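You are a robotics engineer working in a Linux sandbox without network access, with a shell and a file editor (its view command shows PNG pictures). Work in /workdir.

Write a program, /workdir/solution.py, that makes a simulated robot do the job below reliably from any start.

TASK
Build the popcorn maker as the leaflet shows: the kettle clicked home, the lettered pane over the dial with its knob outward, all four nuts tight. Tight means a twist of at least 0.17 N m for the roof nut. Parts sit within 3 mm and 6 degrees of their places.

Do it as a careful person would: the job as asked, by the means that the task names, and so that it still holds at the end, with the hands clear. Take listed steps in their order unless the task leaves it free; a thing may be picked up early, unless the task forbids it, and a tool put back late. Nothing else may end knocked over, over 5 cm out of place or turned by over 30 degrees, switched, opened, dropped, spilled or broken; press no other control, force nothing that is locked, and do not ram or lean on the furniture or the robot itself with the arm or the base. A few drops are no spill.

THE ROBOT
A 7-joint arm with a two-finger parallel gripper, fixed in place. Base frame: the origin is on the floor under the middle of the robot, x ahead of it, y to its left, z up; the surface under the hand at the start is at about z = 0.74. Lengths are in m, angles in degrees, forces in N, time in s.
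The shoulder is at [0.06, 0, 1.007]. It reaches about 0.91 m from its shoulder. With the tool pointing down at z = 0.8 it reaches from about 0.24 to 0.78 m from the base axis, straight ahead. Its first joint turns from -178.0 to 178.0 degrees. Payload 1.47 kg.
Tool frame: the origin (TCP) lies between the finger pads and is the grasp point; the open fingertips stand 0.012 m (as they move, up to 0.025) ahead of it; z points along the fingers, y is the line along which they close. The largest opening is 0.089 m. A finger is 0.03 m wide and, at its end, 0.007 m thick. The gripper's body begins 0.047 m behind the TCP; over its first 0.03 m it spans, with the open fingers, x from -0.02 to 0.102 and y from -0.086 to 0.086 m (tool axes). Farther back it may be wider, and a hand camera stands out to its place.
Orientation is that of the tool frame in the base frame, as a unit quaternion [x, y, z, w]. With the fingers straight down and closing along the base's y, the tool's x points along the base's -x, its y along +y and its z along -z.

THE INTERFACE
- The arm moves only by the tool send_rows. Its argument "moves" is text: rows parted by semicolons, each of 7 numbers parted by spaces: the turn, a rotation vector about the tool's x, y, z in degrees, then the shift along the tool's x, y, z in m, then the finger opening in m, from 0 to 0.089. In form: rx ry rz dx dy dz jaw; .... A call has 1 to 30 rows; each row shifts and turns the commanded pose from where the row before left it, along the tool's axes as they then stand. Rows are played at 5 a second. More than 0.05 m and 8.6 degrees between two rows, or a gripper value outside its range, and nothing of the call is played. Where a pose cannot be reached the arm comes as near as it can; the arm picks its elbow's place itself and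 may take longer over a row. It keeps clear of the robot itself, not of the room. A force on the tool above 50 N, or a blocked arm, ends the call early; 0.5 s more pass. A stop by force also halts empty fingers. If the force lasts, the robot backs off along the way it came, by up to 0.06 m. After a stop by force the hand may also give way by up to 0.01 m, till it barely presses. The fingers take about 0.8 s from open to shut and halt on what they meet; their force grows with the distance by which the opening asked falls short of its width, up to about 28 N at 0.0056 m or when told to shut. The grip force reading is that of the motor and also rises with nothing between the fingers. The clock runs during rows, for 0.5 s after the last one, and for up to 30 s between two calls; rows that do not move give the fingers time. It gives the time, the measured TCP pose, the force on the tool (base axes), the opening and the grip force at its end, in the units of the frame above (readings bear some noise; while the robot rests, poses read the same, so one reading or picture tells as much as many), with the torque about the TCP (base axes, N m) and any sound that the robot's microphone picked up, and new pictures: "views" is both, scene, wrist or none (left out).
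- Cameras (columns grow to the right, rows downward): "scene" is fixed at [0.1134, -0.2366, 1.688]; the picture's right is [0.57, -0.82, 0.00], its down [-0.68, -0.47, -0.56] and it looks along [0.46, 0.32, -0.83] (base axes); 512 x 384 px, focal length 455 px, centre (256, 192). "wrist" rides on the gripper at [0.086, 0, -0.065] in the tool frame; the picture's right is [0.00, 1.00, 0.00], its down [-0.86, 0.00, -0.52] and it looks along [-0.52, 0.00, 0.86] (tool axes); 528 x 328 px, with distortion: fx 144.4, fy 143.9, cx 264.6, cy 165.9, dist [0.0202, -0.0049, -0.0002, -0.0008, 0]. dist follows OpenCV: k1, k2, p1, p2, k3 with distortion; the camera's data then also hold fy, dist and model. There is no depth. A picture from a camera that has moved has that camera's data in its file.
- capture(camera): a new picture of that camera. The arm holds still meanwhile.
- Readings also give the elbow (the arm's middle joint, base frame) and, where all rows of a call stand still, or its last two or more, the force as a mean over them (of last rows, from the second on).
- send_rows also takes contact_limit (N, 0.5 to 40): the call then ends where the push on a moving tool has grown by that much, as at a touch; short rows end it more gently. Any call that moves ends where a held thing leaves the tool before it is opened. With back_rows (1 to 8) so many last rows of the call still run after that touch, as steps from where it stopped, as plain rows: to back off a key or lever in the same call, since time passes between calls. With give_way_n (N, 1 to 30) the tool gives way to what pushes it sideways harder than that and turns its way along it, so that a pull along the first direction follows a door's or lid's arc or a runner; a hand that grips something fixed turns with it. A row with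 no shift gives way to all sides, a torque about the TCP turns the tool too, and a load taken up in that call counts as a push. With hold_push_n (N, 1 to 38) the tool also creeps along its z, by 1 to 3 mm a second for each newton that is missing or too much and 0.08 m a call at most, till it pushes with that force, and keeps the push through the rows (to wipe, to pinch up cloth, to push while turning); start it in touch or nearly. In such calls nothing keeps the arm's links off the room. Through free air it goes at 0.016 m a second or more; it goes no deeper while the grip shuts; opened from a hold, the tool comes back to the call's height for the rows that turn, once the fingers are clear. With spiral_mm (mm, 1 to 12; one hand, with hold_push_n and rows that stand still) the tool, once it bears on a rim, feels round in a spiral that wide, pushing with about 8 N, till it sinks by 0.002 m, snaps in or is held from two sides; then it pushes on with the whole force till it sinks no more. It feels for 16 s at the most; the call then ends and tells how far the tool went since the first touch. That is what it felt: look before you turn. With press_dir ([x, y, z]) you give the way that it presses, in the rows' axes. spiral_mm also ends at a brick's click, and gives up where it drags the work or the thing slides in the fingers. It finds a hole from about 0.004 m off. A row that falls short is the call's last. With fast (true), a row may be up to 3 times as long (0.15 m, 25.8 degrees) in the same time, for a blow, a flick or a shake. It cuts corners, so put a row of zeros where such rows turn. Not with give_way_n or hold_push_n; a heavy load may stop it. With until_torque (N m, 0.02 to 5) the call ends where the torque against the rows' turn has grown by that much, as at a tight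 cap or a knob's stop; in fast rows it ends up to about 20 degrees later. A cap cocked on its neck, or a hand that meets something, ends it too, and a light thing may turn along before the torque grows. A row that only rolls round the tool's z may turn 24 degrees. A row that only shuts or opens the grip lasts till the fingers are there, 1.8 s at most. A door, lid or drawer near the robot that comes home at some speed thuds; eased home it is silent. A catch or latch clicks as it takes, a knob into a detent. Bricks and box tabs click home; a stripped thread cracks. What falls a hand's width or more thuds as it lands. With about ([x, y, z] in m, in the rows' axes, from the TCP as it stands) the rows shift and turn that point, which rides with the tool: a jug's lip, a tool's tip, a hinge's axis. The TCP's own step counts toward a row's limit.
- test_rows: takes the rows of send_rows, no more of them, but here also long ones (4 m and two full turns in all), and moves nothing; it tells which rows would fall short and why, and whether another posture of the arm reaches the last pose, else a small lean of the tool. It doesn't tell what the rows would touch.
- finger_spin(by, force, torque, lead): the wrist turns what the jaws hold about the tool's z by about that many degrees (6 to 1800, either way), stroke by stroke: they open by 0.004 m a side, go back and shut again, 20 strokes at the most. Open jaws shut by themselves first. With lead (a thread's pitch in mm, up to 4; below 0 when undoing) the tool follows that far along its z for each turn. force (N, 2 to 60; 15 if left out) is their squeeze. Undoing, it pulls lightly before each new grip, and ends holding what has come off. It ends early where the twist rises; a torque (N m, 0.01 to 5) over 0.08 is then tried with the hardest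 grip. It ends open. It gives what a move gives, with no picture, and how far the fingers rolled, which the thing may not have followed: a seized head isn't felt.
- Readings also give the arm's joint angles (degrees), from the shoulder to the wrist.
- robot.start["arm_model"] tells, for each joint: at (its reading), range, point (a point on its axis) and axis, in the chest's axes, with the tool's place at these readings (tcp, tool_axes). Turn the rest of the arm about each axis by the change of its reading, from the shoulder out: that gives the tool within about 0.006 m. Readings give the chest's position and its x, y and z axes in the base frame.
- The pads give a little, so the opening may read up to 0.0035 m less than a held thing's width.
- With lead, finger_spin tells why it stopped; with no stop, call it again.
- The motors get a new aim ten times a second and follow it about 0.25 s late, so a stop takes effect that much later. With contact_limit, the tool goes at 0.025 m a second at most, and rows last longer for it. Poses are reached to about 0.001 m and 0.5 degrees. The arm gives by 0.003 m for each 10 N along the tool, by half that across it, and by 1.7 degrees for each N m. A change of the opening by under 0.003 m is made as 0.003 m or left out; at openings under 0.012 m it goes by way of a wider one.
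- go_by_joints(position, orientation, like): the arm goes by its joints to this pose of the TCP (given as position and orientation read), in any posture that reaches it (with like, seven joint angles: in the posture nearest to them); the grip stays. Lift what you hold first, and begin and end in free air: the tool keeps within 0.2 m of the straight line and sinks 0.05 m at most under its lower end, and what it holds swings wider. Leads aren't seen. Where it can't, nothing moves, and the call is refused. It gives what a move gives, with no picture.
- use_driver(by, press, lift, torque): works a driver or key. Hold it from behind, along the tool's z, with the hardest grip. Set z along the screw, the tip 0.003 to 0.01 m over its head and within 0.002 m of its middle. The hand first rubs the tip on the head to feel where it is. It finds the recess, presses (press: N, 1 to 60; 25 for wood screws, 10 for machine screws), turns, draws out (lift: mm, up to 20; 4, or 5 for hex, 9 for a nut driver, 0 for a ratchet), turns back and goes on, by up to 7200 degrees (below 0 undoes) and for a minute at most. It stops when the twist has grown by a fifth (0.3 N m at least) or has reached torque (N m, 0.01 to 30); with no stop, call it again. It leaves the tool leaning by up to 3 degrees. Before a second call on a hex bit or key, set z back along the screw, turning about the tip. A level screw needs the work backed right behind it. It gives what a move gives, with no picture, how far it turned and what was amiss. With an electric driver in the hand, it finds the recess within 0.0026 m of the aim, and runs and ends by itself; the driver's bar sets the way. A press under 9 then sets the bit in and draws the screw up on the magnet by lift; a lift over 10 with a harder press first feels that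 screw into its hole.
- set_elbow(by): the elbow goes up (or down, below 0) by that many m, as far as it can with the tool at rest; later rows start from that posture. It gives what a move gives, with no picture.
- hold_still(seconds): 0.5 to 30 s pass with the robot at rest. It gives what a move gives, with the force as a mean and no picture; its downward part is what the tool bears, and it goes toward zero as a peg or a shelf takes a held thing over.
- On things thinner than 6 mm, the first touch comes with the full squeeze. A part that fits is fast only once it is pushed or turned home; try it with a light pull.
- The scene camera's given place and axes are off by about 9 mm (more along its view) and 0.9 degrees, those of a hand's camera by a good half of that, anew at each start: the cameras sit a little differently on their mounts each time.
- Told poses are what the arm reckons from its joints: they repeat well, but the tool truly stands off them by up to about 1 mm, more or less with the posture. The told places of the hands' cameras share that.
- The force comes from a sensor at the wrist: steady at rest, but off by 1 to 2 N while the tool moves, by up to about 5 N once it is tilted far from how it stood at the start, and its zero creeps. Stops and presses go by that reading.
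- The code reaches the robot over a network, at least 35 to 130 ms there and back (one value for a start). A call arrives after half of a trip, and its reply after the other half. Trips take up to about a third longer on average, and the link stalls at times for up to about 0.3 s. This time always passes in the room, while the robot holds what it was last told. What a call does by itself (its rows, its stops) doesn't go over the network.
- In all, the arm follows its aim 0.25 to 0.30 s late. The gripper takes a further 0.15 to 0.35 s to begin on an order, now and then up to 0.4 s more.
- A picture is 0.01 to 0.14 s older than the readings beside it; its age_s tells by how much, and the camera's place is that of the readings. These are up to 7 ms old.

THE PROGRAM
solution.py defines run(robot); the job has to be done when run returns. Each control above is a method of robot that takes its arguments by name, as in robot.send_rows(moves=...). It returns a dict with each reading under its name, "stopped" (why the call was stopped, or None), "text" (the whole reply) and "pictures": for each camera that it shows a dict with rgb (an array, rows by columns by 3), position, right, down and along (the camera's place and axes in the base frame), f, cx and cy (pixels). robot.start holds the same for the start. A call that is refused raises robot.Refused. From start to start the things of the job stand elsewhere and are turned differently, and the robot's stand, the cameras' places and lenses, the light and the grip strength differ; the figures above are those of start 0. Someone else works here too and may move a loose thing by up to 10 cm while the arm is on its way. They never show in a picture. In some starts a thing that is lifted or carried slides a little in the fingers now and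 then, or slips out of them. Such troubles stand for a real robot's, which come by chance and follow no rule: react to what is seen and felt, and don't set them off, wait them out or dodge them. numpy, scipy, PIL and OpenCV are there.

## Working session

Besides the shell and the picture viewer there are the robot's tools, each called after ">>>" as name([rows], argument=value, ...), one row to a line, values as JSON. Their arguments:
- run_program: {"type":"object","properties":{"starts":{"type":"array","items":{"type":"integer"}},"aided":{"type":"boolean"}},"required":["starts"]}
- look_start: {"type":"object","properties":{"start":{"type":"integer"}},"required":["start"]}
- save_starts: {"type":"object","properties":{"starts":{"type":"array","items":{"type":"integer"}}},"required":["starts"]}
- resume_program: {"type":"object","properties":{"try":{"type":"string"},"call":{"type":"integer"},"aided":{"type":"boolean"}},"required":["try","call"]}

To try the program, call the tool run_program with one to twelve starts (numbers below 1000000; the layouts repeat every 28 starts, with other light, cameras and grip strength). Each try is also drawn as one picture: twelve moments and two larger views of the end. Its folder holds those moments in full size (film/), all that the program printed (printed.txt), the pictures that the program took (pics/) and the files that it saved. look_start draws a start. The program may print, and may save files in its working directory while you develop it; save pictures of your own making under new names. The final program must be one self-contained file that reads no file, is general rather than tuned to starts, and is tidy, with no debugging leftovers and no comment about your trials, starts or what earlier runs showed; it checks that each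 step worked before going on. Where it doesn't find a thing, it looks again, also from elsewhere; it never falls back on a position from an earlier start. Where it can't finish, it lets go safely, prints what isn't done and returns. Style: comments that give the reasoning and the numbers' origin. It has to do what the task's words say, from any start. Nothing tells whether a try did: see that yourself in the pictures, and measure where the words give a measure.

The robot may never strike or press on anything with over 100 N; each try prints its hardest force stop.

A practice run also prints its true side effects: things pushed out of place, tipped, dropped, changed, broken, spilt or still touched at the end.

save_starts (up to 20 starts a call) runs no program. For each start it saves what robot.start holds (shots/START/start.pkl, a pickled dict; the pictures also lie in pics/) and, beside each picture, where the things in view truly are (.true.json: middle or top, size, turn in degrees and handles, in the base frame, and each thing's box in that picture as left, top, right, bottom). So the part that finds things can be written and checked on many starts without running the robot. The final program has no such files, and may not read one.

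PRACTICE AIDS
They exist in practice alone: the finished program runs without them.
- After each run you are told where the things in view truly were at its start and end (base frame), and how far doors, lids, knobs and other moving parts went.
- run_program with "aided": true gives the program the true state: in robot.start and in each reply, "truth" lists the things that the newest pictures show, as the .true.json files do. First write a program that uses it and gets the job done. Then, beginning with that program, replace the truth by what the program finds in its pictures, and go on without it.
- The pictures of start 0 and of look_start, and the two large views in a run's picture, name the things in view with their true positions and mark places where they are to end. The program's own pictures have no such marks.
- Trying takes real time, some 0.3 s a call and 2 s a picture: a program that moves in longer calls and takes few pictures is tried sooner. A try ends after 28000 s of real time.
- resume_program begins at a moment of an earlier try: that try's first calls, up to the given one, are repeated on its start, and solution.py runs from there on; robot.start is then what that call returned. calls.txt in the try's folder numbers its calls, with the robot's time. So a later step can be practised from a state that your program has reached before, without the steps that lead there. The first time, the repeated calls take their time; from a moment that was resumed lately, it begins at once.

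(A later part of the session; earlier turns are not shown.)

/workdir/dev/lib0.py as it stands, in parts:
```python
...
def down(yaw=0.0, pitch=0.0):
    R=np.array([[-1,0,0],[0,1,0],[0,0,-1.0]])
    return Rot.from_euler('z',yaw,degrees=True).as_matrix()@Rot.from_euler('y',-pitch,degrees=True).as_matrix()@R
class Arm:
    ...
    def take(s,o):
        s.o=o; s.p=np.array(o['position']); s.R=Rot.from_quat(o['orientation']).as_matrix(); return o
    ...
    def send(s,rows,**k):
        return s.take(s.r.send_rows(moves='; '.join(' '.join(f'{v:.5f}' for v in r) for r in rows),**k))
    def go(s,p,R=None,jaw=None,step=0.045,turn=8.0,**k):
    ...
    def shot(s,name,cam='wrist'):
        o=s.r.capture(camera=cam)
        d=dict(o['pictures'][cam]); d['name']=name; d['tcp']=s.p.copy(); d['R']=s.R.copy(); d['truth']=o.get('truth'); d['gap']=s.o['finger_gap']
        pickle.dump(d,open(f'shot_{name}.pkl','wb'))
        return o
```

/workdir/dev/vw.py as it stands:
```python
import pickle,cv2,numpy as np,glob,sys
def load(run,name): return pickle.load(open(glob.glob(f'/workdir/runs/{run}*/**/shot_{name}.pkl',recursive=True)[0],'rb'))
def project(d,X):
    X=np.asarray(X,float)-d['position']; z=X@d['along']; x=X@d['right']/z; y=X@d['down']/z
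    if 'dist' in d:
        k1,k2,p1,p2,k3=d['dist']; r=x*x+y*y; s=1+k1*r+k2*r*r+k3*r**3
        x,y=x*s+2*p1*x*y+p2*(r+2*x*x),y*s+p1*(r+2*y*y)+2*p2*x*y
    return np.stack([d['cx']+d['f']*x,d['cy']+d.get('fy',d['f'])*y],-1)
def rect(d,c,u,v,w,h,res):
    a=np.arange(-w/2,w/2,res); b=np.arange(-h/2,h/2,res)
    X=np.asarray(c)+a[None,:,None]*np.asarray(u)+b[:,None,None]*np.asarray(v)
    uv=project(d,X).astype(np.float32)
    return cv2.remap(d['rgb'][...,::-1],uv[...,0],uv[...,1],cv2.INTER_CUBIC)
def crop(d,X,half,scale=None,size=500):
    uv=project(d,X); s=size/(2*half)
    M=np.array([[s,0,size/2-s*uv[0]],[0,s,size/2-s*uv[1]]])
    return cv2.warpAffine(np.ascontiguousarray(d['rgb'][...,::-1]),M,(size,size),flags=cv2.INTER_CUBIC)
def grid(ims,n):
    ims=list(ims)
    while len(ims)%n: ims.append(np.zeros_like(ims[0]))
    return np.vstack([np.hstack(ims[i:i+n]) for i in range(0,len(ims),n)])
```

```bash
cd /workdir; cat >> dev/lib0.py <<'E'
def aim(h,tilt=0.0,toward=None):
    """tool x heads h; z leans by tilt toward azimuth `toward` (default: away from the camera side)"""
    R=down(h-180)
    t=np.radians(h+180 if toward is None else toward)
    return Rot.from_rotvec(np.radians(tilt)*np.array([np.sin(t),-np.cos(t),0])).as_matrix()@R
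CAM=np.array([0.086,0,-0.065])
E
cat > dev/e3.py <<'E'
import time
def run(robot):
    a=Arm(robot); t0=time.time()
    def cam(name,c,h=0,tilt=0,safe=0.97,toward=None):
        R=aim(h,tilt,toward); p=np.array(c)-R@CAM
        if a.p[2]<safe-0.01: a.go([a.p[0],a.p[1],safe])
        h0=np.degrees(np.arctan2(a.R[1,0],a.R[0,0]))
        if abs(h0-h)>150: a.go(a.p,aim((h0+h)/2))
        a.go([p[0],p[1],max(p[2],safe)],R)
        if p[2]<safe: a.go(p,R)
        a.shot(name)
    a.go([0.45,0.2,1.05],aim(120)); a.go([0.5,0.1,1.0],aim(0))
    def pr(t): print(t,np.round((a.p-[0.5,0.1,1.0])*1000,1),np.round(np.degrees(Rot.from_matrix(aim(0).T@a.R).as_rotvec()),2),a.o['time'])
    pr('a')
    for i in range(3): a.send([[0,0,0,0,0,0,0.089]]); pr('zero')
    a.take(robot.hold_still(seconds=1)); pr('hold')
    for i in range(5): a.send([[0,0,0,0.0004,0,0,0.089]]); pr('dx.4')
    for i in range(5): a.send([[0,0,0,0,0.0004,0,0.089]]); pr('dy.4')
    for i in range(3): a.send([[0,0,0.4,0,0,0,0.089]]); pr('rz.4')
    for i in range(4): a.go([0.5,0.1,1.0],aim(0))
    print(robot.test_rows(moves='0 0 0 0.4 0 0 0.089')['text'])
    print('real',time.time()-t0)
    b=np.array([0.668,-0.06,0])
    for h in [0,45,90,135,-45,-90,-135]:
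        d=np.array([np.cos(np.radians(h)),np.sin(np.radians(h)),0])
        cam(f'base{h}',b+d*0.05+[0,0,1.03],h)
    cam('baseT1',[0.55,-0.06,1.05],0,-30)
    cam('baseT2',[0.668,-0.17,1.05],-90,-25)
    cam('baseT3',[0.668,0.13,1.0],90,10)
    cam('base_in',[0.668,0.0,0.92],90)
    cam('base_side',[0.64,-0.26,0.87],-90,15)
    cam('kettle',[0.73,-0.20,0.88],0,-10)
    cam('kettle2',[0.728,-0.28,0.87],-90,15,toward=0)
    cam('lid',[0.575,-0.243,0.87],0)
    cam('catcher',[0.66,0.115,0.96],45)
    cam('catcher2',[0.635,0.19,0.9],90)
    cam('roof',[0.68,0.31,0.92],0)
    cam('roof2',[0.66,0.41,0.88],90)
    cam('post_top',[0.53,0.255,0.955],0)
    cam('post_top2',[0.523,0.36,0.955],90)
    cam('post_side',[0.62,0.22,0.95],0)
    cam('post_side2',[0.523,0.46,0.86],90,10)
    cam('nut_side',[0.46,0.30,0.86],90)
    cam('pane_top',[0.56,-0.40,0.96],-90)
    cam('pane_top2',[0.63,-0.30,0.97],45)
    cam('pane_top3',[0.66,-0.38,0.97],0)
    cam('pane_top4',[0.60,-0.5,0.95],-90,5)
    a.go([0.45,-0.3,1.1],aim(-30))
    print('real',time.time()-t0)
    c=robot.start['pictures']['scene']
    p=c['position']+0.5*c['along']+[0,0,-0.1]
    for k,y in enumerate([-130,-40,50]):
        a.go(p,aim(y)); a.shot(f'grip{k}','scene')
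    a.go(p,aim(50),jaw=0.0); a.shot('grip3','scene'); a.shot('closed')
    print('real',time.time()-t0)
E
cat dev/lib0.py dev/e3.py > solution.py
```

```text
(no output)
```

>>> run_program(starts=[2], aided=true)

```text
start 2: the program ran to its end; ended at 191 s after 142 calls; force stops 0; side effects: none; picture: runs/006_start2/film.png
truly, at the start (base frame, m): popcorn maker base middle [0.664, -0.06, 0.839], turned -90.0 degrees; popcorn catcher middle [0.635, 0.104, 0.76], turned -76.0 degrees; kernel stirrer middle [0.414, -0.145, 0.756], turned -92.0 degrees; kettle lid middle [0.56, -0.243, 0.759], turned 16.0 degrees; corner post middle [0.523, 0.325, 0.81], turned -90.0 degrees; corner post middle [0.523, 0.255, 0.81], turned -90.0 degrees; corner post middle [0.523, 0.185, 0.81], turned -90.0 degrees; corner post middle [0.523, 0.115, 0.81], turned -90.0 degrees; side pane middle [0.726, -0.38, 0.807], turned -90.0 degrees; side pane middle [0.661, -0.38, 0.807], turned -90.0 degrees; side pane middle [0.596, -0.38, 0.807], turned -90.0 degrees; hatch pane middle [0.525, -0.38, 0.807], turned -90.0 degrees; popcorn maker roof middle [0.663, 0.31, 0.767], turned -103.0 degrees; popping kettle middle [0.728, -0.213, 0.772], turned 158.0 degrees; roof nut middle [0.468, -0.16, 0.749], turned -46.0 degrees; roof nut middle [0.405, -0.07, 0.749], turned -68.0 degrees
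truly, at the end (base frame, m): popcorn maker base middle [0.664, -0.06, 0.839], turned -90.0 degrees; popcorn catcher middle [0.635, 0.104, 0.76], turned -76.0 degrees; kernel stirrer middle [0.414, -0.145, 0.756], turned -92.0 degrees; kettle lid middle [0.56, -0.243, 0.759], turned 16.0 degrees; corner post middle [0.523, 0.255, 0.81], turned -90.0 degrees; corner post middle [0.523, 0.185, 0.81], turned -90.0 degrees; corner post middle [0.523, 0.115, 0.81], turned -90.0 degrees; side pane middle [0.726, -0.38, 0.807], turned -90.0 degrees; side pane middle [0.661, -0.38, 0.807], turned -90.0 degrees; side pane middle [0.596, -0.38, 0.807], turned -90.0 degrees; hatch pane middle [0.525, -0.38, 0.807], turned -90.0 degrees; popcorn maker roof middle [0.663, 0.31, 0.767], turned -103.0 degrees; popping kettle middle [0.729, -0.213, 0.772], turned 158.0 degrees; roof nut middle [0.468, -0.16, 0.749], turned -46.0 degrees; roof nut middle [0.405, -0.07, 0.749], turned -68.0 degrees; roof nut middle [0.464, 0.189, 0.753], turned 96.0 degrees
[17.4, -3.3, 10.7, 120.0, 0.6, 63.2, -62.2] [-0.8, -0.1, 0.1] 147.5
go [0.46  0.214 0.795] err [ 1.9 -0.2  1. ] 0.3 None [17.8, 13.8, 10.2, 131.4, -4.4, 35.3, -58.6] [0.1, 0.3, 0.4] 148.9
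go [0.4619 0.2138 0.97  ] err [-1.7 -1.  -1.1] 0.11 None [16.5, -3.1, 11.4, 120.1, 0.6, 63.0, -62.3] [-0.8, 0.1, -0.1] 150.5
go [0.4602 0.2128 0.9689] err [0.7 0.3 0.8] 0.24 None [14.3, -2.9, 13.4, 119.6, 0.9, 63.3, 27.3] [-0.5, 0.1, 0.2] 153.5
go [ 0.56  -0.314  0.97 ] err [0.7 1.5 1.2] 0.23 None [-18.8, 24.4, -16.9, 85.0, 7.4, 71.8, 53.4] [0.1, 0.1, 0.0] 157.4
go [ 0.56  -0.314  0.895] err [ 0.1 -1.4 -0.7] 0.16 None [-18.8, 27.8, -16.4, 92.9, 8.7, 60.5, 52.2] [0.0, -0.3, 0.2] 159.2
go [ 0.5601 -0.3154  0.97  ] err [-0.2  0.  -0.9] 0.16 None [-18.7, 24.5, -17.2, 85.2, 7.4, 71.3, 53.2] [0.0, 0.1, -0.6] 160.3
go [ 0.5692 -0.3608  0.97  ] err [0.6 0.  1.9] 0.12 None [-37.0, 31.4, 2.4, 73.2, -1.3, 75.4, -79.6] [-0.5, 0.1, 0.4] 164.4
go [ 0.5692 -0.3608  0.905 ] err [-0.2 -0.4  0.1] 0.23 None [-37.0, 33.2, 2.2, 81.3, -1.4, 65.5, -79.4] [-0.3, 0.1, 0.5] 165.6
go [ 0.569  -0.3612  0.97  ] err [-0.4  1.  -0.1] 0.19 None [-36.9, 31.0, 2.3, 74.1, -1.2, 74.8, -79.5] [0.1, 0.1, 0.3] 166.7
go [ 0.574 -0.38   0.97 ] err [-0.1 -0.9  0.2] 0.34 None [-33.1, 35.5, -5.3, 67.1, 3.2, 77.6, -37.9] [-0.2, 0.1, 0.6] 168.7
go [ 0.574 -0.38   0.905] err [ 0.2  1.1 -0.7] 0.36 None [-32.8, 36.6, -5.1, 76.2, 3.3, 67.3, -38.5] [-0.2, 0.1, 0.1] 169.9
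go [ 0.5742 -0.3789  0.97  ] err [-0.1 -0.4 -0.1] 0.11 None [-33.0, 35.1, -5.2, 67.8, 3.1, 77.1, -38.3] [0.3, -0.2, -0.1] 171.0
go [ 0.6    -0.4087  0.97  ] err [-1.2  0.8 -0.1] 0.16 None [-36.2, 60.2, -11.0, 24.2, 13.4, 99.2, 49.8] [0.4, -0.3, 0.3] 174.3
go [ 0.6    -0.4087  0.8927] err [ 1.  -0.9  1.5] 0.48 None [-33.1, 53.9, -12.1, 48.2, 13.7, 82.4, 47.1] [-0.4, -0.2, 0.3] 176.2
go [ 0.45 -0.3   1.1 ] err [-0.2  1.3 -2.6] 0.47 None [-26.4, 2.6, -11.4, 92.6, 0.3, 84.5, -8.1] [-0.2, 0.3, -0.6] 178.6
real 109.40464544296265
go [ 0.3518 -0.2802  1.112 ] err [0.1 0.  1. ] 0.52 None [-32.1, -13.9, -10.1, 107.2, -2.1, 86.4, 88.6] [-0.1, 0.7, 0.3] 181.8
go [ 0.3518 -0.2802  1.112 ] err [ 0.2 -0.3 -0.8] 0.36 None [-22.2, -14.2, -18.4, 107.2, -4.4, 86.6, 0.3] [0.1, -0.3, 0.6] 185.8
go [ 0.3518 -0.2802  1.112 ] err [-0.4  0.  -0.3] 0.33 None [-11.0, -15.8, -27.4, 107.5, -7.3, 86.7, -87.4] [0.1, 0.3, 0.3] 188.9
go [ 0.3518 -0.2802  1.112 ] err [ 0.6 -0.6 -0.4] 0.33 None [-11.1, -15.6, -27.4, 107.3, -7.2, 86.7, -86.9] [-0.1, 0.0, 0.4] 190.4
real 117.13307881355286
```

```bash
cd /workdir; cut -c1-150 runs/006_start2/printed.txt | awk 'NR<32 || NR%3==0 || /real/'
```

```text
go [0.45 0.2  1.05] err [ 0.  -0.9  0.1] 0.28 None [24.6, -8.2, 2.3, 112.2, 0.2, 75.9, -92.8] [0.0, 0.4, -0.1] 2.2
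go [0.5 0.1 1. ] err [ 0.8  0.5 -1.1] 0.36 None [11.9, -4.2, 0.9, 116.4, 0.2, 68.1, 12.6] [0.3, 0.3, 0.2] 5.9
a [ 0.8  0.5 -1.1] [ 0.   -0.34 -0.11] 5.9
zero [ 0.6  0.7 -1. ] [ 0.   -0.34 -0.34] 6.7
zero [ 0.6  0.7 -1. ] [ 0.   -0.34 -0.34] 7.5
zero [ 0.6  0.7 -1.1] [ 0.   -0.34 -0.34] 8.4
hold [ 0.6  0.7 -1. ] [ 0.   -0.34 -0.34] 10.0
dx.4 [ 0.6  0.7 -1. ] [ 0.   -0.34 -0.34] 10.9
dx.4 [ 1.5  1.5 -1.4] [ 0.   -0.34 -0.34] 11.7
dx.4 [ 1.9  0.3 -1.4] [ 0.   -0.34 -0.34] 12.6
dx.4 [ 1.8  0.5 -1.4] [ 0.   -0.34 -0.34] 13.4
dx.4 [ 2.7  1.3 -1.2] [ 0.   -0.34 -0.34] 14.3
dy.4 [ 2.7  1.2 -1.2] [ 0.   -0.34 -0.34] 15.1
dy.4 [ 2.5 -0.4 -1.4] [ 0.   -0.34 -0.34] 15.9
dy.4 [ 2.6 -0.3 -1.4] [ 0.   -0.34 -0.34] 16.8
dy.4 [ 2.6 -0.2 -1.4] [ 0.   -0.34 -0.34] 17.6
dy.4 [ 2.4 -1.8 -1.3] [ 0.   -0.34 -0.34] 18.5
rz.4 [ 2.4 -1.7 -1.3] [ 0.   -0.34  0.23] 19.3
rz.4 [ 2.4 -1.7 -1.3] [ 0.   -0.34  0.23] 20.2
rz.4 [ 2.4 -1.7 -1.3] [ 0.   -0.34  0.69] 21.0
go [0.5 0.1 1. ] err [0.2 0.9 0.9] 0.43 None [11.9, -4.8, 0.8, 116.7, 0.4, 67.9, 12.8] [0.1, -0.2, 0.1] 21.9
go [0.5 0.1 1. ] err [-0.1 -0.7 -0.2] 0.53 None [11.9, -4.7, 1.0, 116.7, -0.3, 68.0, 13.2] [-0.1, 0.3, 0.4] 22.7
go [0.5 0.1 1. ] err [ 0.1  0.6 -0.2] 0.49 None [11.9, -4.4, 0.9, 116.3, 0.2, 68.3, 12.4] [0.0, -0.1, 0.0] 23.6
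go [0.5 0.1 1. ] err [ 0.5  0.1 -0.1] 0.47 None [11.9, -4.9, 0.9, 117.0, 0.0, 67.5, 12.9] [-0.6, 0.6, 0.5] 24.5
would fall short: row 1 (row 1: the arm is stretched; short by 0.166 m and 0.0 degrees; no clear posture reaches the last pose from here)
real 12.765843152999878
go [ 0.632 -0.06   0.97 ] err [ 0.2 -0.3 -0.4] 0.36 None [0.1, 20.6, -7.5, 89.9, 3.1, 69.7, -8.2] [0.2, 0.1, -0.1] 26.2
go [ 0.632 -0.06   0.965] err [-0.4  0.  -0.2] 0.38 None [0.3, 20.8, -7.5, 90.3, 2.7, 69.3, -7.8] [-0.2, 0.2, 0.0] 27.1
go [ 0.6425 -0.0855  0.97  ] err [-0.7  0.5 -0.4] 0.08 None [-6.8, 23.1, -2.0, 86.2, 0.9, 70.8, -53.7] [0.3, -0.3, 0.1] 29.0
go [ 0.6425 -0.0855  0.965 ] err [ 0.2 -0.8  0.7] 0.35 None [-6.8, 23.3, -2.0, 86.4, 0.9, 70.2, -53.7] [0.1, 0.2, 0.1] 29.9
go [ 0.668 -0.096  0.97 ] err [ 0.1  1.1 -0.2] 0.67 None [-12.3, 29.4, 4.8, 76.7, -2.5, 74.1, -98.0] [0.1, -0.1, -0.2] 31.9
go [ 0.6935 -0.0855  0.97  ] err [-0.1 -0.1 -0.5] 0.12 None [-15.5, 35.6, 12.2, 67.6, -7.3, 77.4, -138.9] [-0.2, 0.1, -0.1] 34.6
go [ 0.6425 -0.0345  0.97  ] err [-0.6  0.  -0.5] 0.33 None [10.8, 22.6, -17.6, 88.1, 7.2, 70.1, 37.1] [-0.2, 0.5, 0.0] 41.8
go [ 0.668 -0.024  0.965] err [-0.4 -0.4 -0.7] 0.3 None [14.8, 29.1, -23.2, 80.5, 11.7, 72.5, 80.7] [0.0, 0.1, 0.6] 45.4
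go [ 0.508 -0.06   0.97 ] err [ 0.4  0.7 -0.8] 0.12 None [30.0, -25.3, -39.9, 147.8, -25.7, 24.1, 9.5] [0.1, 0.0, 0.2] 52.7
go [ 0.668  -0.1195  0.97  ] err [-0.6 -0.4 -0.4] 0.24 None [17.1, 30.2, -26.3, 82.5, -13.0, 67.9, 89.1] [0.2, 0.2, 0.0] 57.7
go [ 0.6685 -0.119   0.9696] err [-0.9  0.3 -0.3] 0.29 None [-7.1, 30.3, -5.5, 75.4, 2.8, 74.5, -12.8] [-0.3, 0.4, 0.9] 62.7
go [0.6683 0.0342 0.97  ] err [ 0.1  0.6 -1.7] 0.23 None [0.0, 29.2, 9.6, 77.6, -15.0, 75.6, -77.6] [0.2, -0.1, 0.0] 67.6
go [ 0.6677 -0.0867  0.97  ] err [-0.5 -0.2 -0.2] 0.16 None [-13.4, 28.8, 7.2, 77.7, -3.6, 73.6, -96.0] [0.3, 0.7, -0.4] 71.6
go [ 0.64   -0.1601  0.8295] err [-0.2 -0.2  0.9] 0.09 None [-8.0, 38.8, -16.2, 86.0, 26.7, 64.7, 55.5] [0.1, 0.4, 1.0] 79.2
go [ 0.6566 -0.2     0.8011] err [0.6 0.6 0.9] 0.36 None [-13.3, 35.8, -6.8, 98.2, 11.9, 37.1, -27.1] [-2.0, 0.1, 8.0] 86.8
go [ 0.7448 -0.194   0.8072] err [-0.6 -1.3  8.5] 0.64 None [-4.6, 49.2, -17.6, 76.0, 24.0, 44.1, 60.2] [-6.7, 1.4, 12.8] 93.0
go [ 0.489 -0.243  0.805] err [-0.1 -0.9  0.9] 0.26 None [-16.4, 18.7, -13.4, 122.5, 6.6, 39.6, -34.3] [0.0, 0.4, 0.7] 99.2
go [0.5992 0.0542 0.895 ] err [0.3 1.8 0.3] 0.03 None [3.0, 17.8, 3.2, 106.3, -1.2, 55.9, -38.3] [-0.2, 0.1, 0.6] 105.7
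go [0.635 0.104 0.835] err [0.4 0.1 2.4] 0.41 None [4.3, 30.0, 6.8, 98.4, -4.0, 51.7, -76.9] [-0.3, 0.0, 1.3] 110.1
go [0.594 0.31  0.855] err [-0.6 -0.6 -1. ] 0.34 None [29.3, 34.8, 1.1, 87.3, -0.8, 58.1, 30.4] [-0.2, 0.4, 0.5] 116.0
go [0.66  0.324 0.815] err [ 0.6 -0.5 -0.1] 0.2 None [20.1, 53.3, 14.0, 63.7, -12.4, 64.2, -56.2] [-0.6, 0.5, 0.0] 122.0
go [0.444 0.255 0.89 ] err [ 0.2  0.1 -0.5] 0.34 None [24.5, 4.0, 9.1, 125.8, -0.5, 50.4, 34.0] [-0.2, 0.6, 0.2] 127.8
go [0.523 0.274 0.89 ] err [-0.4 -0.7 -0.9] 0.3 None [22.5, 17.6, 8.9, 107.9, -3.4, 54.9, -56.8] [-0.2, 0.6, 0.2] 133.3
go [0.534 0.22  0.885] err [-0.5  0.1  0. ] 0.26 None [24.0, 15.1, 0.9, 112.0, -0.2, 53.2, 24.9] [-0.2, 0.7, 0.5] 138.6
go [0.523  0.364  0.8109] err [-0.6 -0.3 -0.1] 0.1 None [31.8, 38.2, 11.5, 89.1, -16.7, 61.1, -39.7] [-0.5, 0.0, 0.2] 144.4
go [0.46  0.214 0.795] err [ 1.9 -0.2  1. ] 0.3 None [17.8, 13.8, 10.2, 131.4, -4.4, 35.3, -58.6] [0.1, 0.3, 0.4] 148.9
go [ 0.56  -0.314  0.97 ] err [0.7 1.5 1.2] 0.23 None [-18.8, 24.4, -16.9, 85.0, 7.4, 71.8, 53.4] [0.1, 0.1, 0.0] 157.4
go [ 0.5692 -0.3608  0.97  ] err [0.6 0.  1.9] 0.12 None [-37.0, 31.4, 2.4, 73.2, -1.3, 75.4, -79.6] [-0.5, 0.1, 0.4] 164.4
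go [ 0.574 -0.38   0.97 ] err [-0.1 -0.9  0.2] 0.34 None [-33.1, 35.5, -5.3, 67.1, 3.2, 77.6, -37.9] [-0.2, 0.1, 0.6] 168.7
go [ 0.6    -0.4087  0.97  ] err [-1.2  0.8 -0.1] 0.16 None [-36.2, 60.2, -11.0, 24.2, 13.4, 99.2, 49.8] [0.4, -0.3, 0.3] 174.3
real 109.40464544296265
go [ 0.3518 -0.2802  1.112 ] err [-0.4  0.  -0.3] 0.33 None [-11.0, -15.8, -27.4, 107.5, -7.3, 86.7, -87.4] [0.1, 0.3, 0.3] 188.9
real 117.13307881355286
```

```bash
cd /workdir; cat > tmp/q.py <<'E'
import sys; sys.path.insert(0,'dev')
from vw import *
L=[('base_in',[.668,-.06,.82],50),('base_side',[.668,-.06,.82],70),('kettle',[.728,-.213,.78],70),('kettle2',[.728,-.213,.78],70),('catcher2',[.635,.104,.76],70),('roof2',[.663,.31,.76],120),('post_top',[.523,.255,.872],30),('post_top2',[.523,.325,.872],30),('post_side2',[.523,.325,.82],80),('nut_side',[.464,.189,.753],30),('pane_top',[.56,-.38,.84],110),('pane_top3',[.62,-.38,.84],120)]
cv2.imwrite('tmp/a.png',grid([crop(load('006',n),X,h,size=450) for n,X,h in L],4))
cv2.imwrite('tmp/b.png',grid([load('006',f'grip{k}')['rgb'][...,::-1] for k in range(4)],2))
E
python3 tmp/q.py
```

```text
(no output)
```

View /workdir/tmp/a.png

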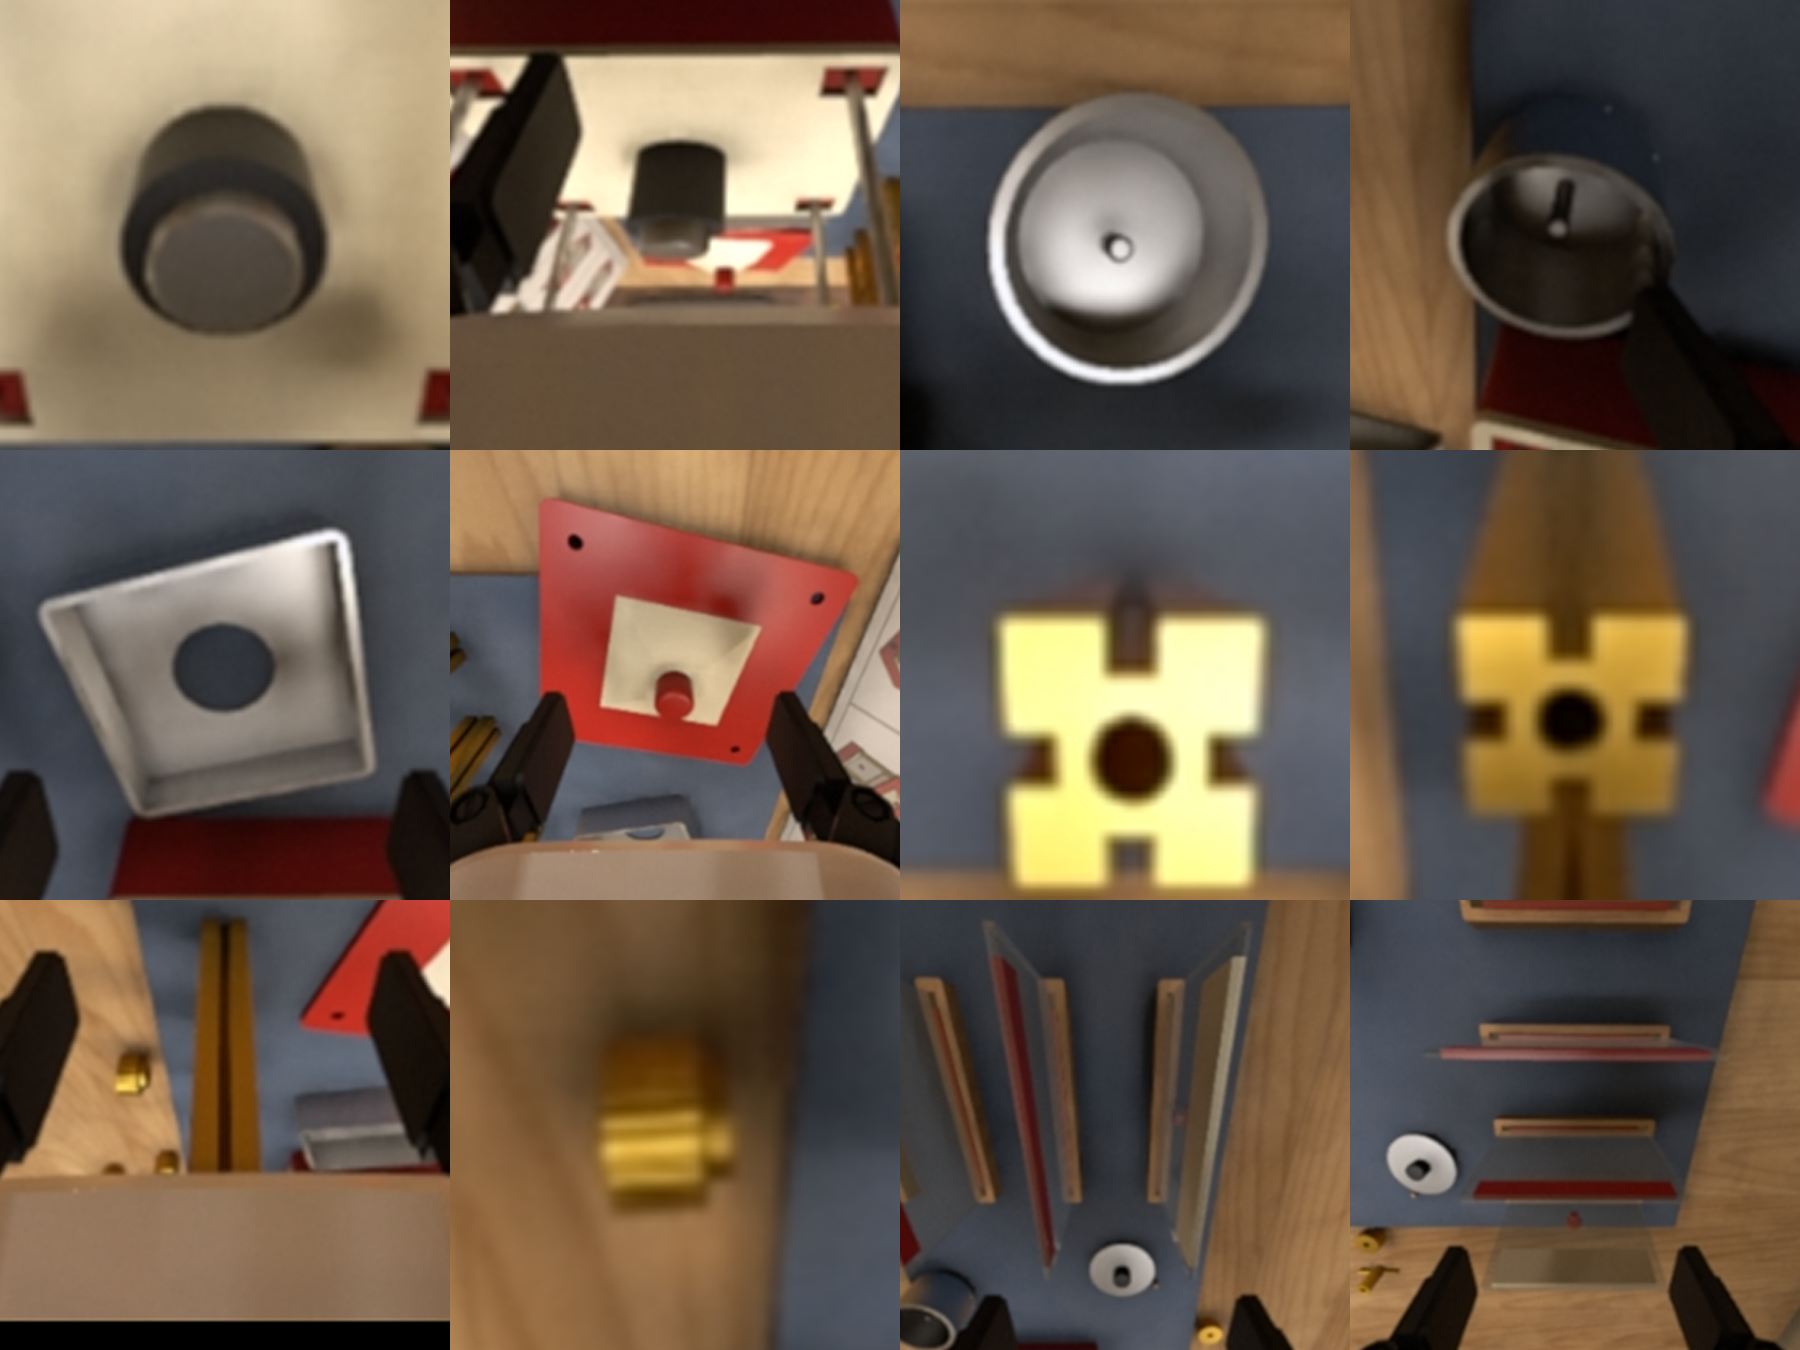

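View /workdir/tmp/b.png

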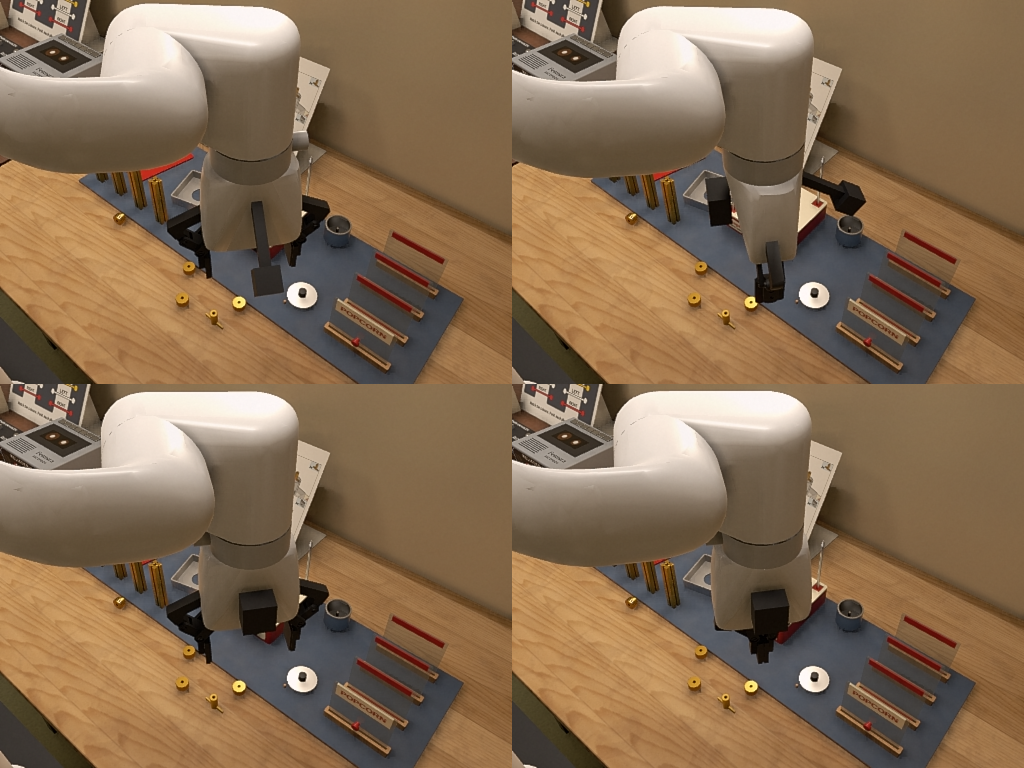

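```bash
cd /workdir; cat > dev/vis0.py <<'E'
import numpy as np, cv2
from scipy.spatial.transform import Rotation as Rot
def rotv(v): return Rot.from_rotvec(v).as_matrix()
def rz(d):
    c,s=np.cos(np.radians(d)),np.sin(np.radians(d)); return np.array([[c,-s,0],[s,c,0],[0,0,1.]])
class View:
    def __init__(s,d,mount=None):
        s.d=d; s.img=d['rgb'].astype(np.float32); s.c0=np.array(d['position'])
        M=np.array([d['right'],d['down'],d['along']]).T
        u,_,vt=np.linalg.svd(M); s.R0=u@vt
        s.set(np.zeros(6) if mount is None else mount)
    def set(s,m):
        s.c=s.c0+s.R0@m[:3]; s.R=s.R0@rotv(m[3:]); return s
    def project(s,X):
        d=s.d; Y=(np.asarray(X,float)-s.c)@s.R; z=np.maximum(Y[...,2],1e-3); x=Y[...,0]/z; y=Y[...,1]/z
        if 'dist' in d:
            k1,k2,p1,p2,k3=d['dist']; r=np.minimum(x*x+y*y,6); k=1+k1*r+k2*r*r+k3*r**3
            x,y=x*k+2*p1*x*y+p2*(r+2*x*x),y*k+p1*(r+2*y*y)+2*p2*x*y
        return np.stack([d['cx']+d['f']*x,d['cy']+d.get('fy',d['f'])*y],-1)
    def rays(s,uv):
        d=s.d; K=np.array([[d['f'],0,d['cx']],[0,d.get('fy',d['f']),d['cy']],[0,0,1]])
        uv=np.asarray(uv,float); xy=cv2.undistortPoints(uv.reshape(-1,1,2),K,np.array(d.get('dist',np.zeros(5)),float)).reshape(uv.shape)
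        return np.concatenate([xy,np.ones(xy.shape[:-1]+(1,))],-1)@s.R.T
    def onz(s,uv,z):
        r=s.rays(uv); return s.c+r*((z-s.c[2])/r[...,2])[...,None]
    def sample(s,uv,img=None):
        uv=uv.astype(np.float32)
        return cv2.remap(s.img if img is None else img,uv[...,0],uv[...,1],cv2.INTER_CUBIC,borderMode=cv2.BORDER_REPLICATE)
def seg(a,b,n):
    a,b=np.array(a,float),np.array(b,float); t=(np.arange(n)+.5)/n
    return np.hstack([a+t[:,None]*(b-a),np.tile((b-a)/np.linalg.norm(b-a),(n,1))])
def circle(r,z,n=32,c=(0,0)):
    t=np.arange(n)*2*np.pi/n
    return np.stack([c[0]+r*np.cos(t),c[1]+r*np.sin(t),z+0*t,-np.sin(t),np.cos(t),0*t],1)
def square(h,z,n,c=(0,0),cut=0.0):
    E=seg([h,-h+cut,z],[h,h-cut,z],n)
    E=np.vstack([place(E,np.zeros(3),rz(90*k)) for k in range(4)]); E[:,:2]+=c; return E
def place(E,p,R): return np.hstack([E[:,:3]@R.T+p,E[:,3:]@R.T])
def flanks(r,z0,z1,eye,n=8,c=(0,0)):
    d=eye[:2]-c; a=np.arctan2(d[1],d[0]); b=np.arccos(min(1,r/max(np.linalg.norm(d),1e-9)))
    return np.vstack([seg([c[0]+r*np.cos(t),c[1]+r*np.sin(t),za],[c[0]+r*np.cos(t),c[1]+r*np.sin(t),zb],n) for t,za,zb in((a+b,z0,z1),(a-b,z1,z0))])
def normals(v,E):
    uv=v.project(E[:,:3]); t=v.project(E[:,:3]+1e-4*E[:,3:])-uv
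    t/=np.linalg.norm(t,axis=1,keepdims=True)+1e-12
    return uv,np.stack([-t[:,1],t[:,0]],1)
def find_edges(v,E,reach):
    uv,n=normals(v,E); s=np.arange(-reach-1,reach+1.01,0.25)
    P=v.sample(uv[:,None]+s[None,:,None]*n[:,None])
    G=np.linalg.norm(P[:,4:]-P[:,:-4],axis=2); s=s[2:-2]
    peak=np.zeros_like(G,bool); peak[:,1:-1]=(G[:,1:-1]>=G[:,:-2])&(G[:,1:-1]>G[:,2:])
    k=np.argmax(peak*np.sqrt(G)*np.exp(-0.5*(s/reach)**2),1); i=np.arange(len(E)); k=np.clip(k,2,len(s)-3)
    a,b,c=G[i,k-2],G[i,k],G[i,k+2]
    off=s[k]+0.25*np.clip((a-c)/np.minimum(a-2*b+c,-1e-6),-2,2)
    H,W=v.img.shape[:2]
    w=np.clip(b/20,0,1)*peak.any(1)*(uv[:,0]>3)&True if False else np.clip(b/20,0,1)*peak.any(1)*((uv>3).all(1)&(uv<[W-4,H-4]).all(1))
    return uv+off[:,None]*n,n,w
def fit(model,x0,sig,reaches=(6,4,3,2,1.5,1.5),verbose=False):
    """model(x)-> list of (view,edges)"""
    x=np.array(x0,float); sig=np.array(sig,float)
    for reach in reaches:
        obs=[find_edges(v,E,reach) for v,E in model(x)]
        w0=np.concatenate([o[2] for o in obs])
        res=lambda x: np.concatenate([((v.project(E[:,:3])-o[0])*o[1]).sum(1) for (v,E),o in zip(model(x),obs)])
        r=res(x); J=np.stack([(res(x+1e-3*sig*e)-r)/1e-3 for e in np.eye(len(x))],1); d=np.zeros(len(x))
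        for _ in range(6):
            e=r+J@d; w=w0/(1+(e/(0.25*reach))**2)**2/0.3**2
            H=J.T@(J*w[:,None])+np.eye(len(x))
            d=-np.linalg.solve(H,J.T@(w*r)+(x-x0)/sig)
        x=x+d*sig
    e=res(x); good=(np.abs(e)<0.7)*(w0>0.3)
    return x,good.sum()/max(1,(w0>0).sum()),np.sqrt(np.mean(e[good]**2)),np.sqrt(np.diag(np.linalg.inv(H)))*sig
def overlay(v,E,size=450,pad=12,ctr=None,half=None):
    uv=v.project(E[:,:3]); lo,hi=uv.min(0)-pad,uv.max(0)+pad
    c=(lo+hi)/2 if ctr is None else v.project(ctr); s=size/((hi-lo).max() if half is None else 2*half)
    M=np.array([[s,0,size/2-s*c[0]],[0,s,size/2-s*c[1]]])
    im=cv2.warpAffine(np.ascontiguousarray(v.d['rgb'][...,::-1]),M,(size,size),flags=cv2.INTER_CUBIC)
    for p in uv@M[:,:2].T+M[:,2]: cv2.circle(im,(int(p[0]*8),int(p[1]*8)),8,(0,255,0),-1,cv2.LINE_AA,3)
    return im
E
cat > tmp/q.py <<'E'
import sys; sys.path.insert(0,'dev')
from vw import load,grid
from vis0 import *
np.set_printoptions(precision=5,suppress=True,linewidth=150)
names=['base0','base45','base90','base135','base-45','base-90','base-135','baseT1','baseT2','baseT3']
V=[View(load('006',n)) for n in names]
def model(x):
    E=np.vstack([square(x[10],0,20,cut=0.008)]+[square(x[12],0,4,c=(a*x[11],b*x[11]),cut=0.002) for a in(1,-1) for b in(1,-1)])
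    E=place(E,x[:3],rz(x[3]))
    return [(v.set(x[4:10]),E) for v in V]
x0=np.r_[0.668,-0.06,0.797,0,np.zeros(6),0.082,0.066,0.0105]
sig=np.r_[.01,.01,.01,3,[.005]*3,[.01]*3,.003,.003,.002]
x,q,rms,sd=fit(model,x0,sig,(8,8,6,6,4,3,2,1.5,1.5)); print(x,q,rms,sd,sep='\n')
np.save('tmp/mount2.npy',x[4:10])
cv2.imwrite('tmp/a.png',grid([overlay(v,E) for v,E in model(x)][:8],4))
for v in V:
    def m1(y):
        E=np.vstack([square(x[10],0,20,cut=0.008)]+[square(x[12],0,4,c=(a*x[11],b*x[11]),cut=0.002) for a in(1,-1) for b in(1,-1)])
        return [(v,place(E,y[:3],rz(y[3])))]
    y,q,rms,sd=fit(m1,x[:4],[.003,.003,.003,2],(2,1.5,1.5)); print(np.round((y-x[:4])*[1e3,1e3,1e3,1],2),round(q,2),round(rms,2))
E
python3 tmp/q.py
```

```text
[ 0.6686  -0.06091  0.79809  0.12687 -0.00012  0.00109 -0.01279  0.0153   0.00661  0.00027  0.08249  0.06862  0.01377]
0.9457202505219207
0.18667498406072788
[0.00002 0.00002 0.00013 0.02992 0.00023 0.0002  0.00015 0.00058 0.00081 0.00044 0.00005 0.00004 0.00002]
[-0.03 -0.02 -0.16  0.01] 0.95 0.18
[ 0.17 -0.07 -0.08 -0.02] 0.94 0.15
[-0.19 -0.04 -0.21 -0.04] 0.94 0.16
[ 0.05 -0.03  0.15  0.02] 0.94 0.15
[-0.01  0.09  0.04  0.02] 0.94 0.12
[-0.07 -0.07 -0.04  0.02] 0.92 0.11
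[0.08 0.06 0.14 0.01] 0.95 0.16
[-0.05 -0.03  0.37  0.05] 0.97 0.19
[-0.08 -0.01  0.34 -0.  ] 0.93 0.15
[-0.22  0.98  0.06 -0.  ] 0.97 0.2
```

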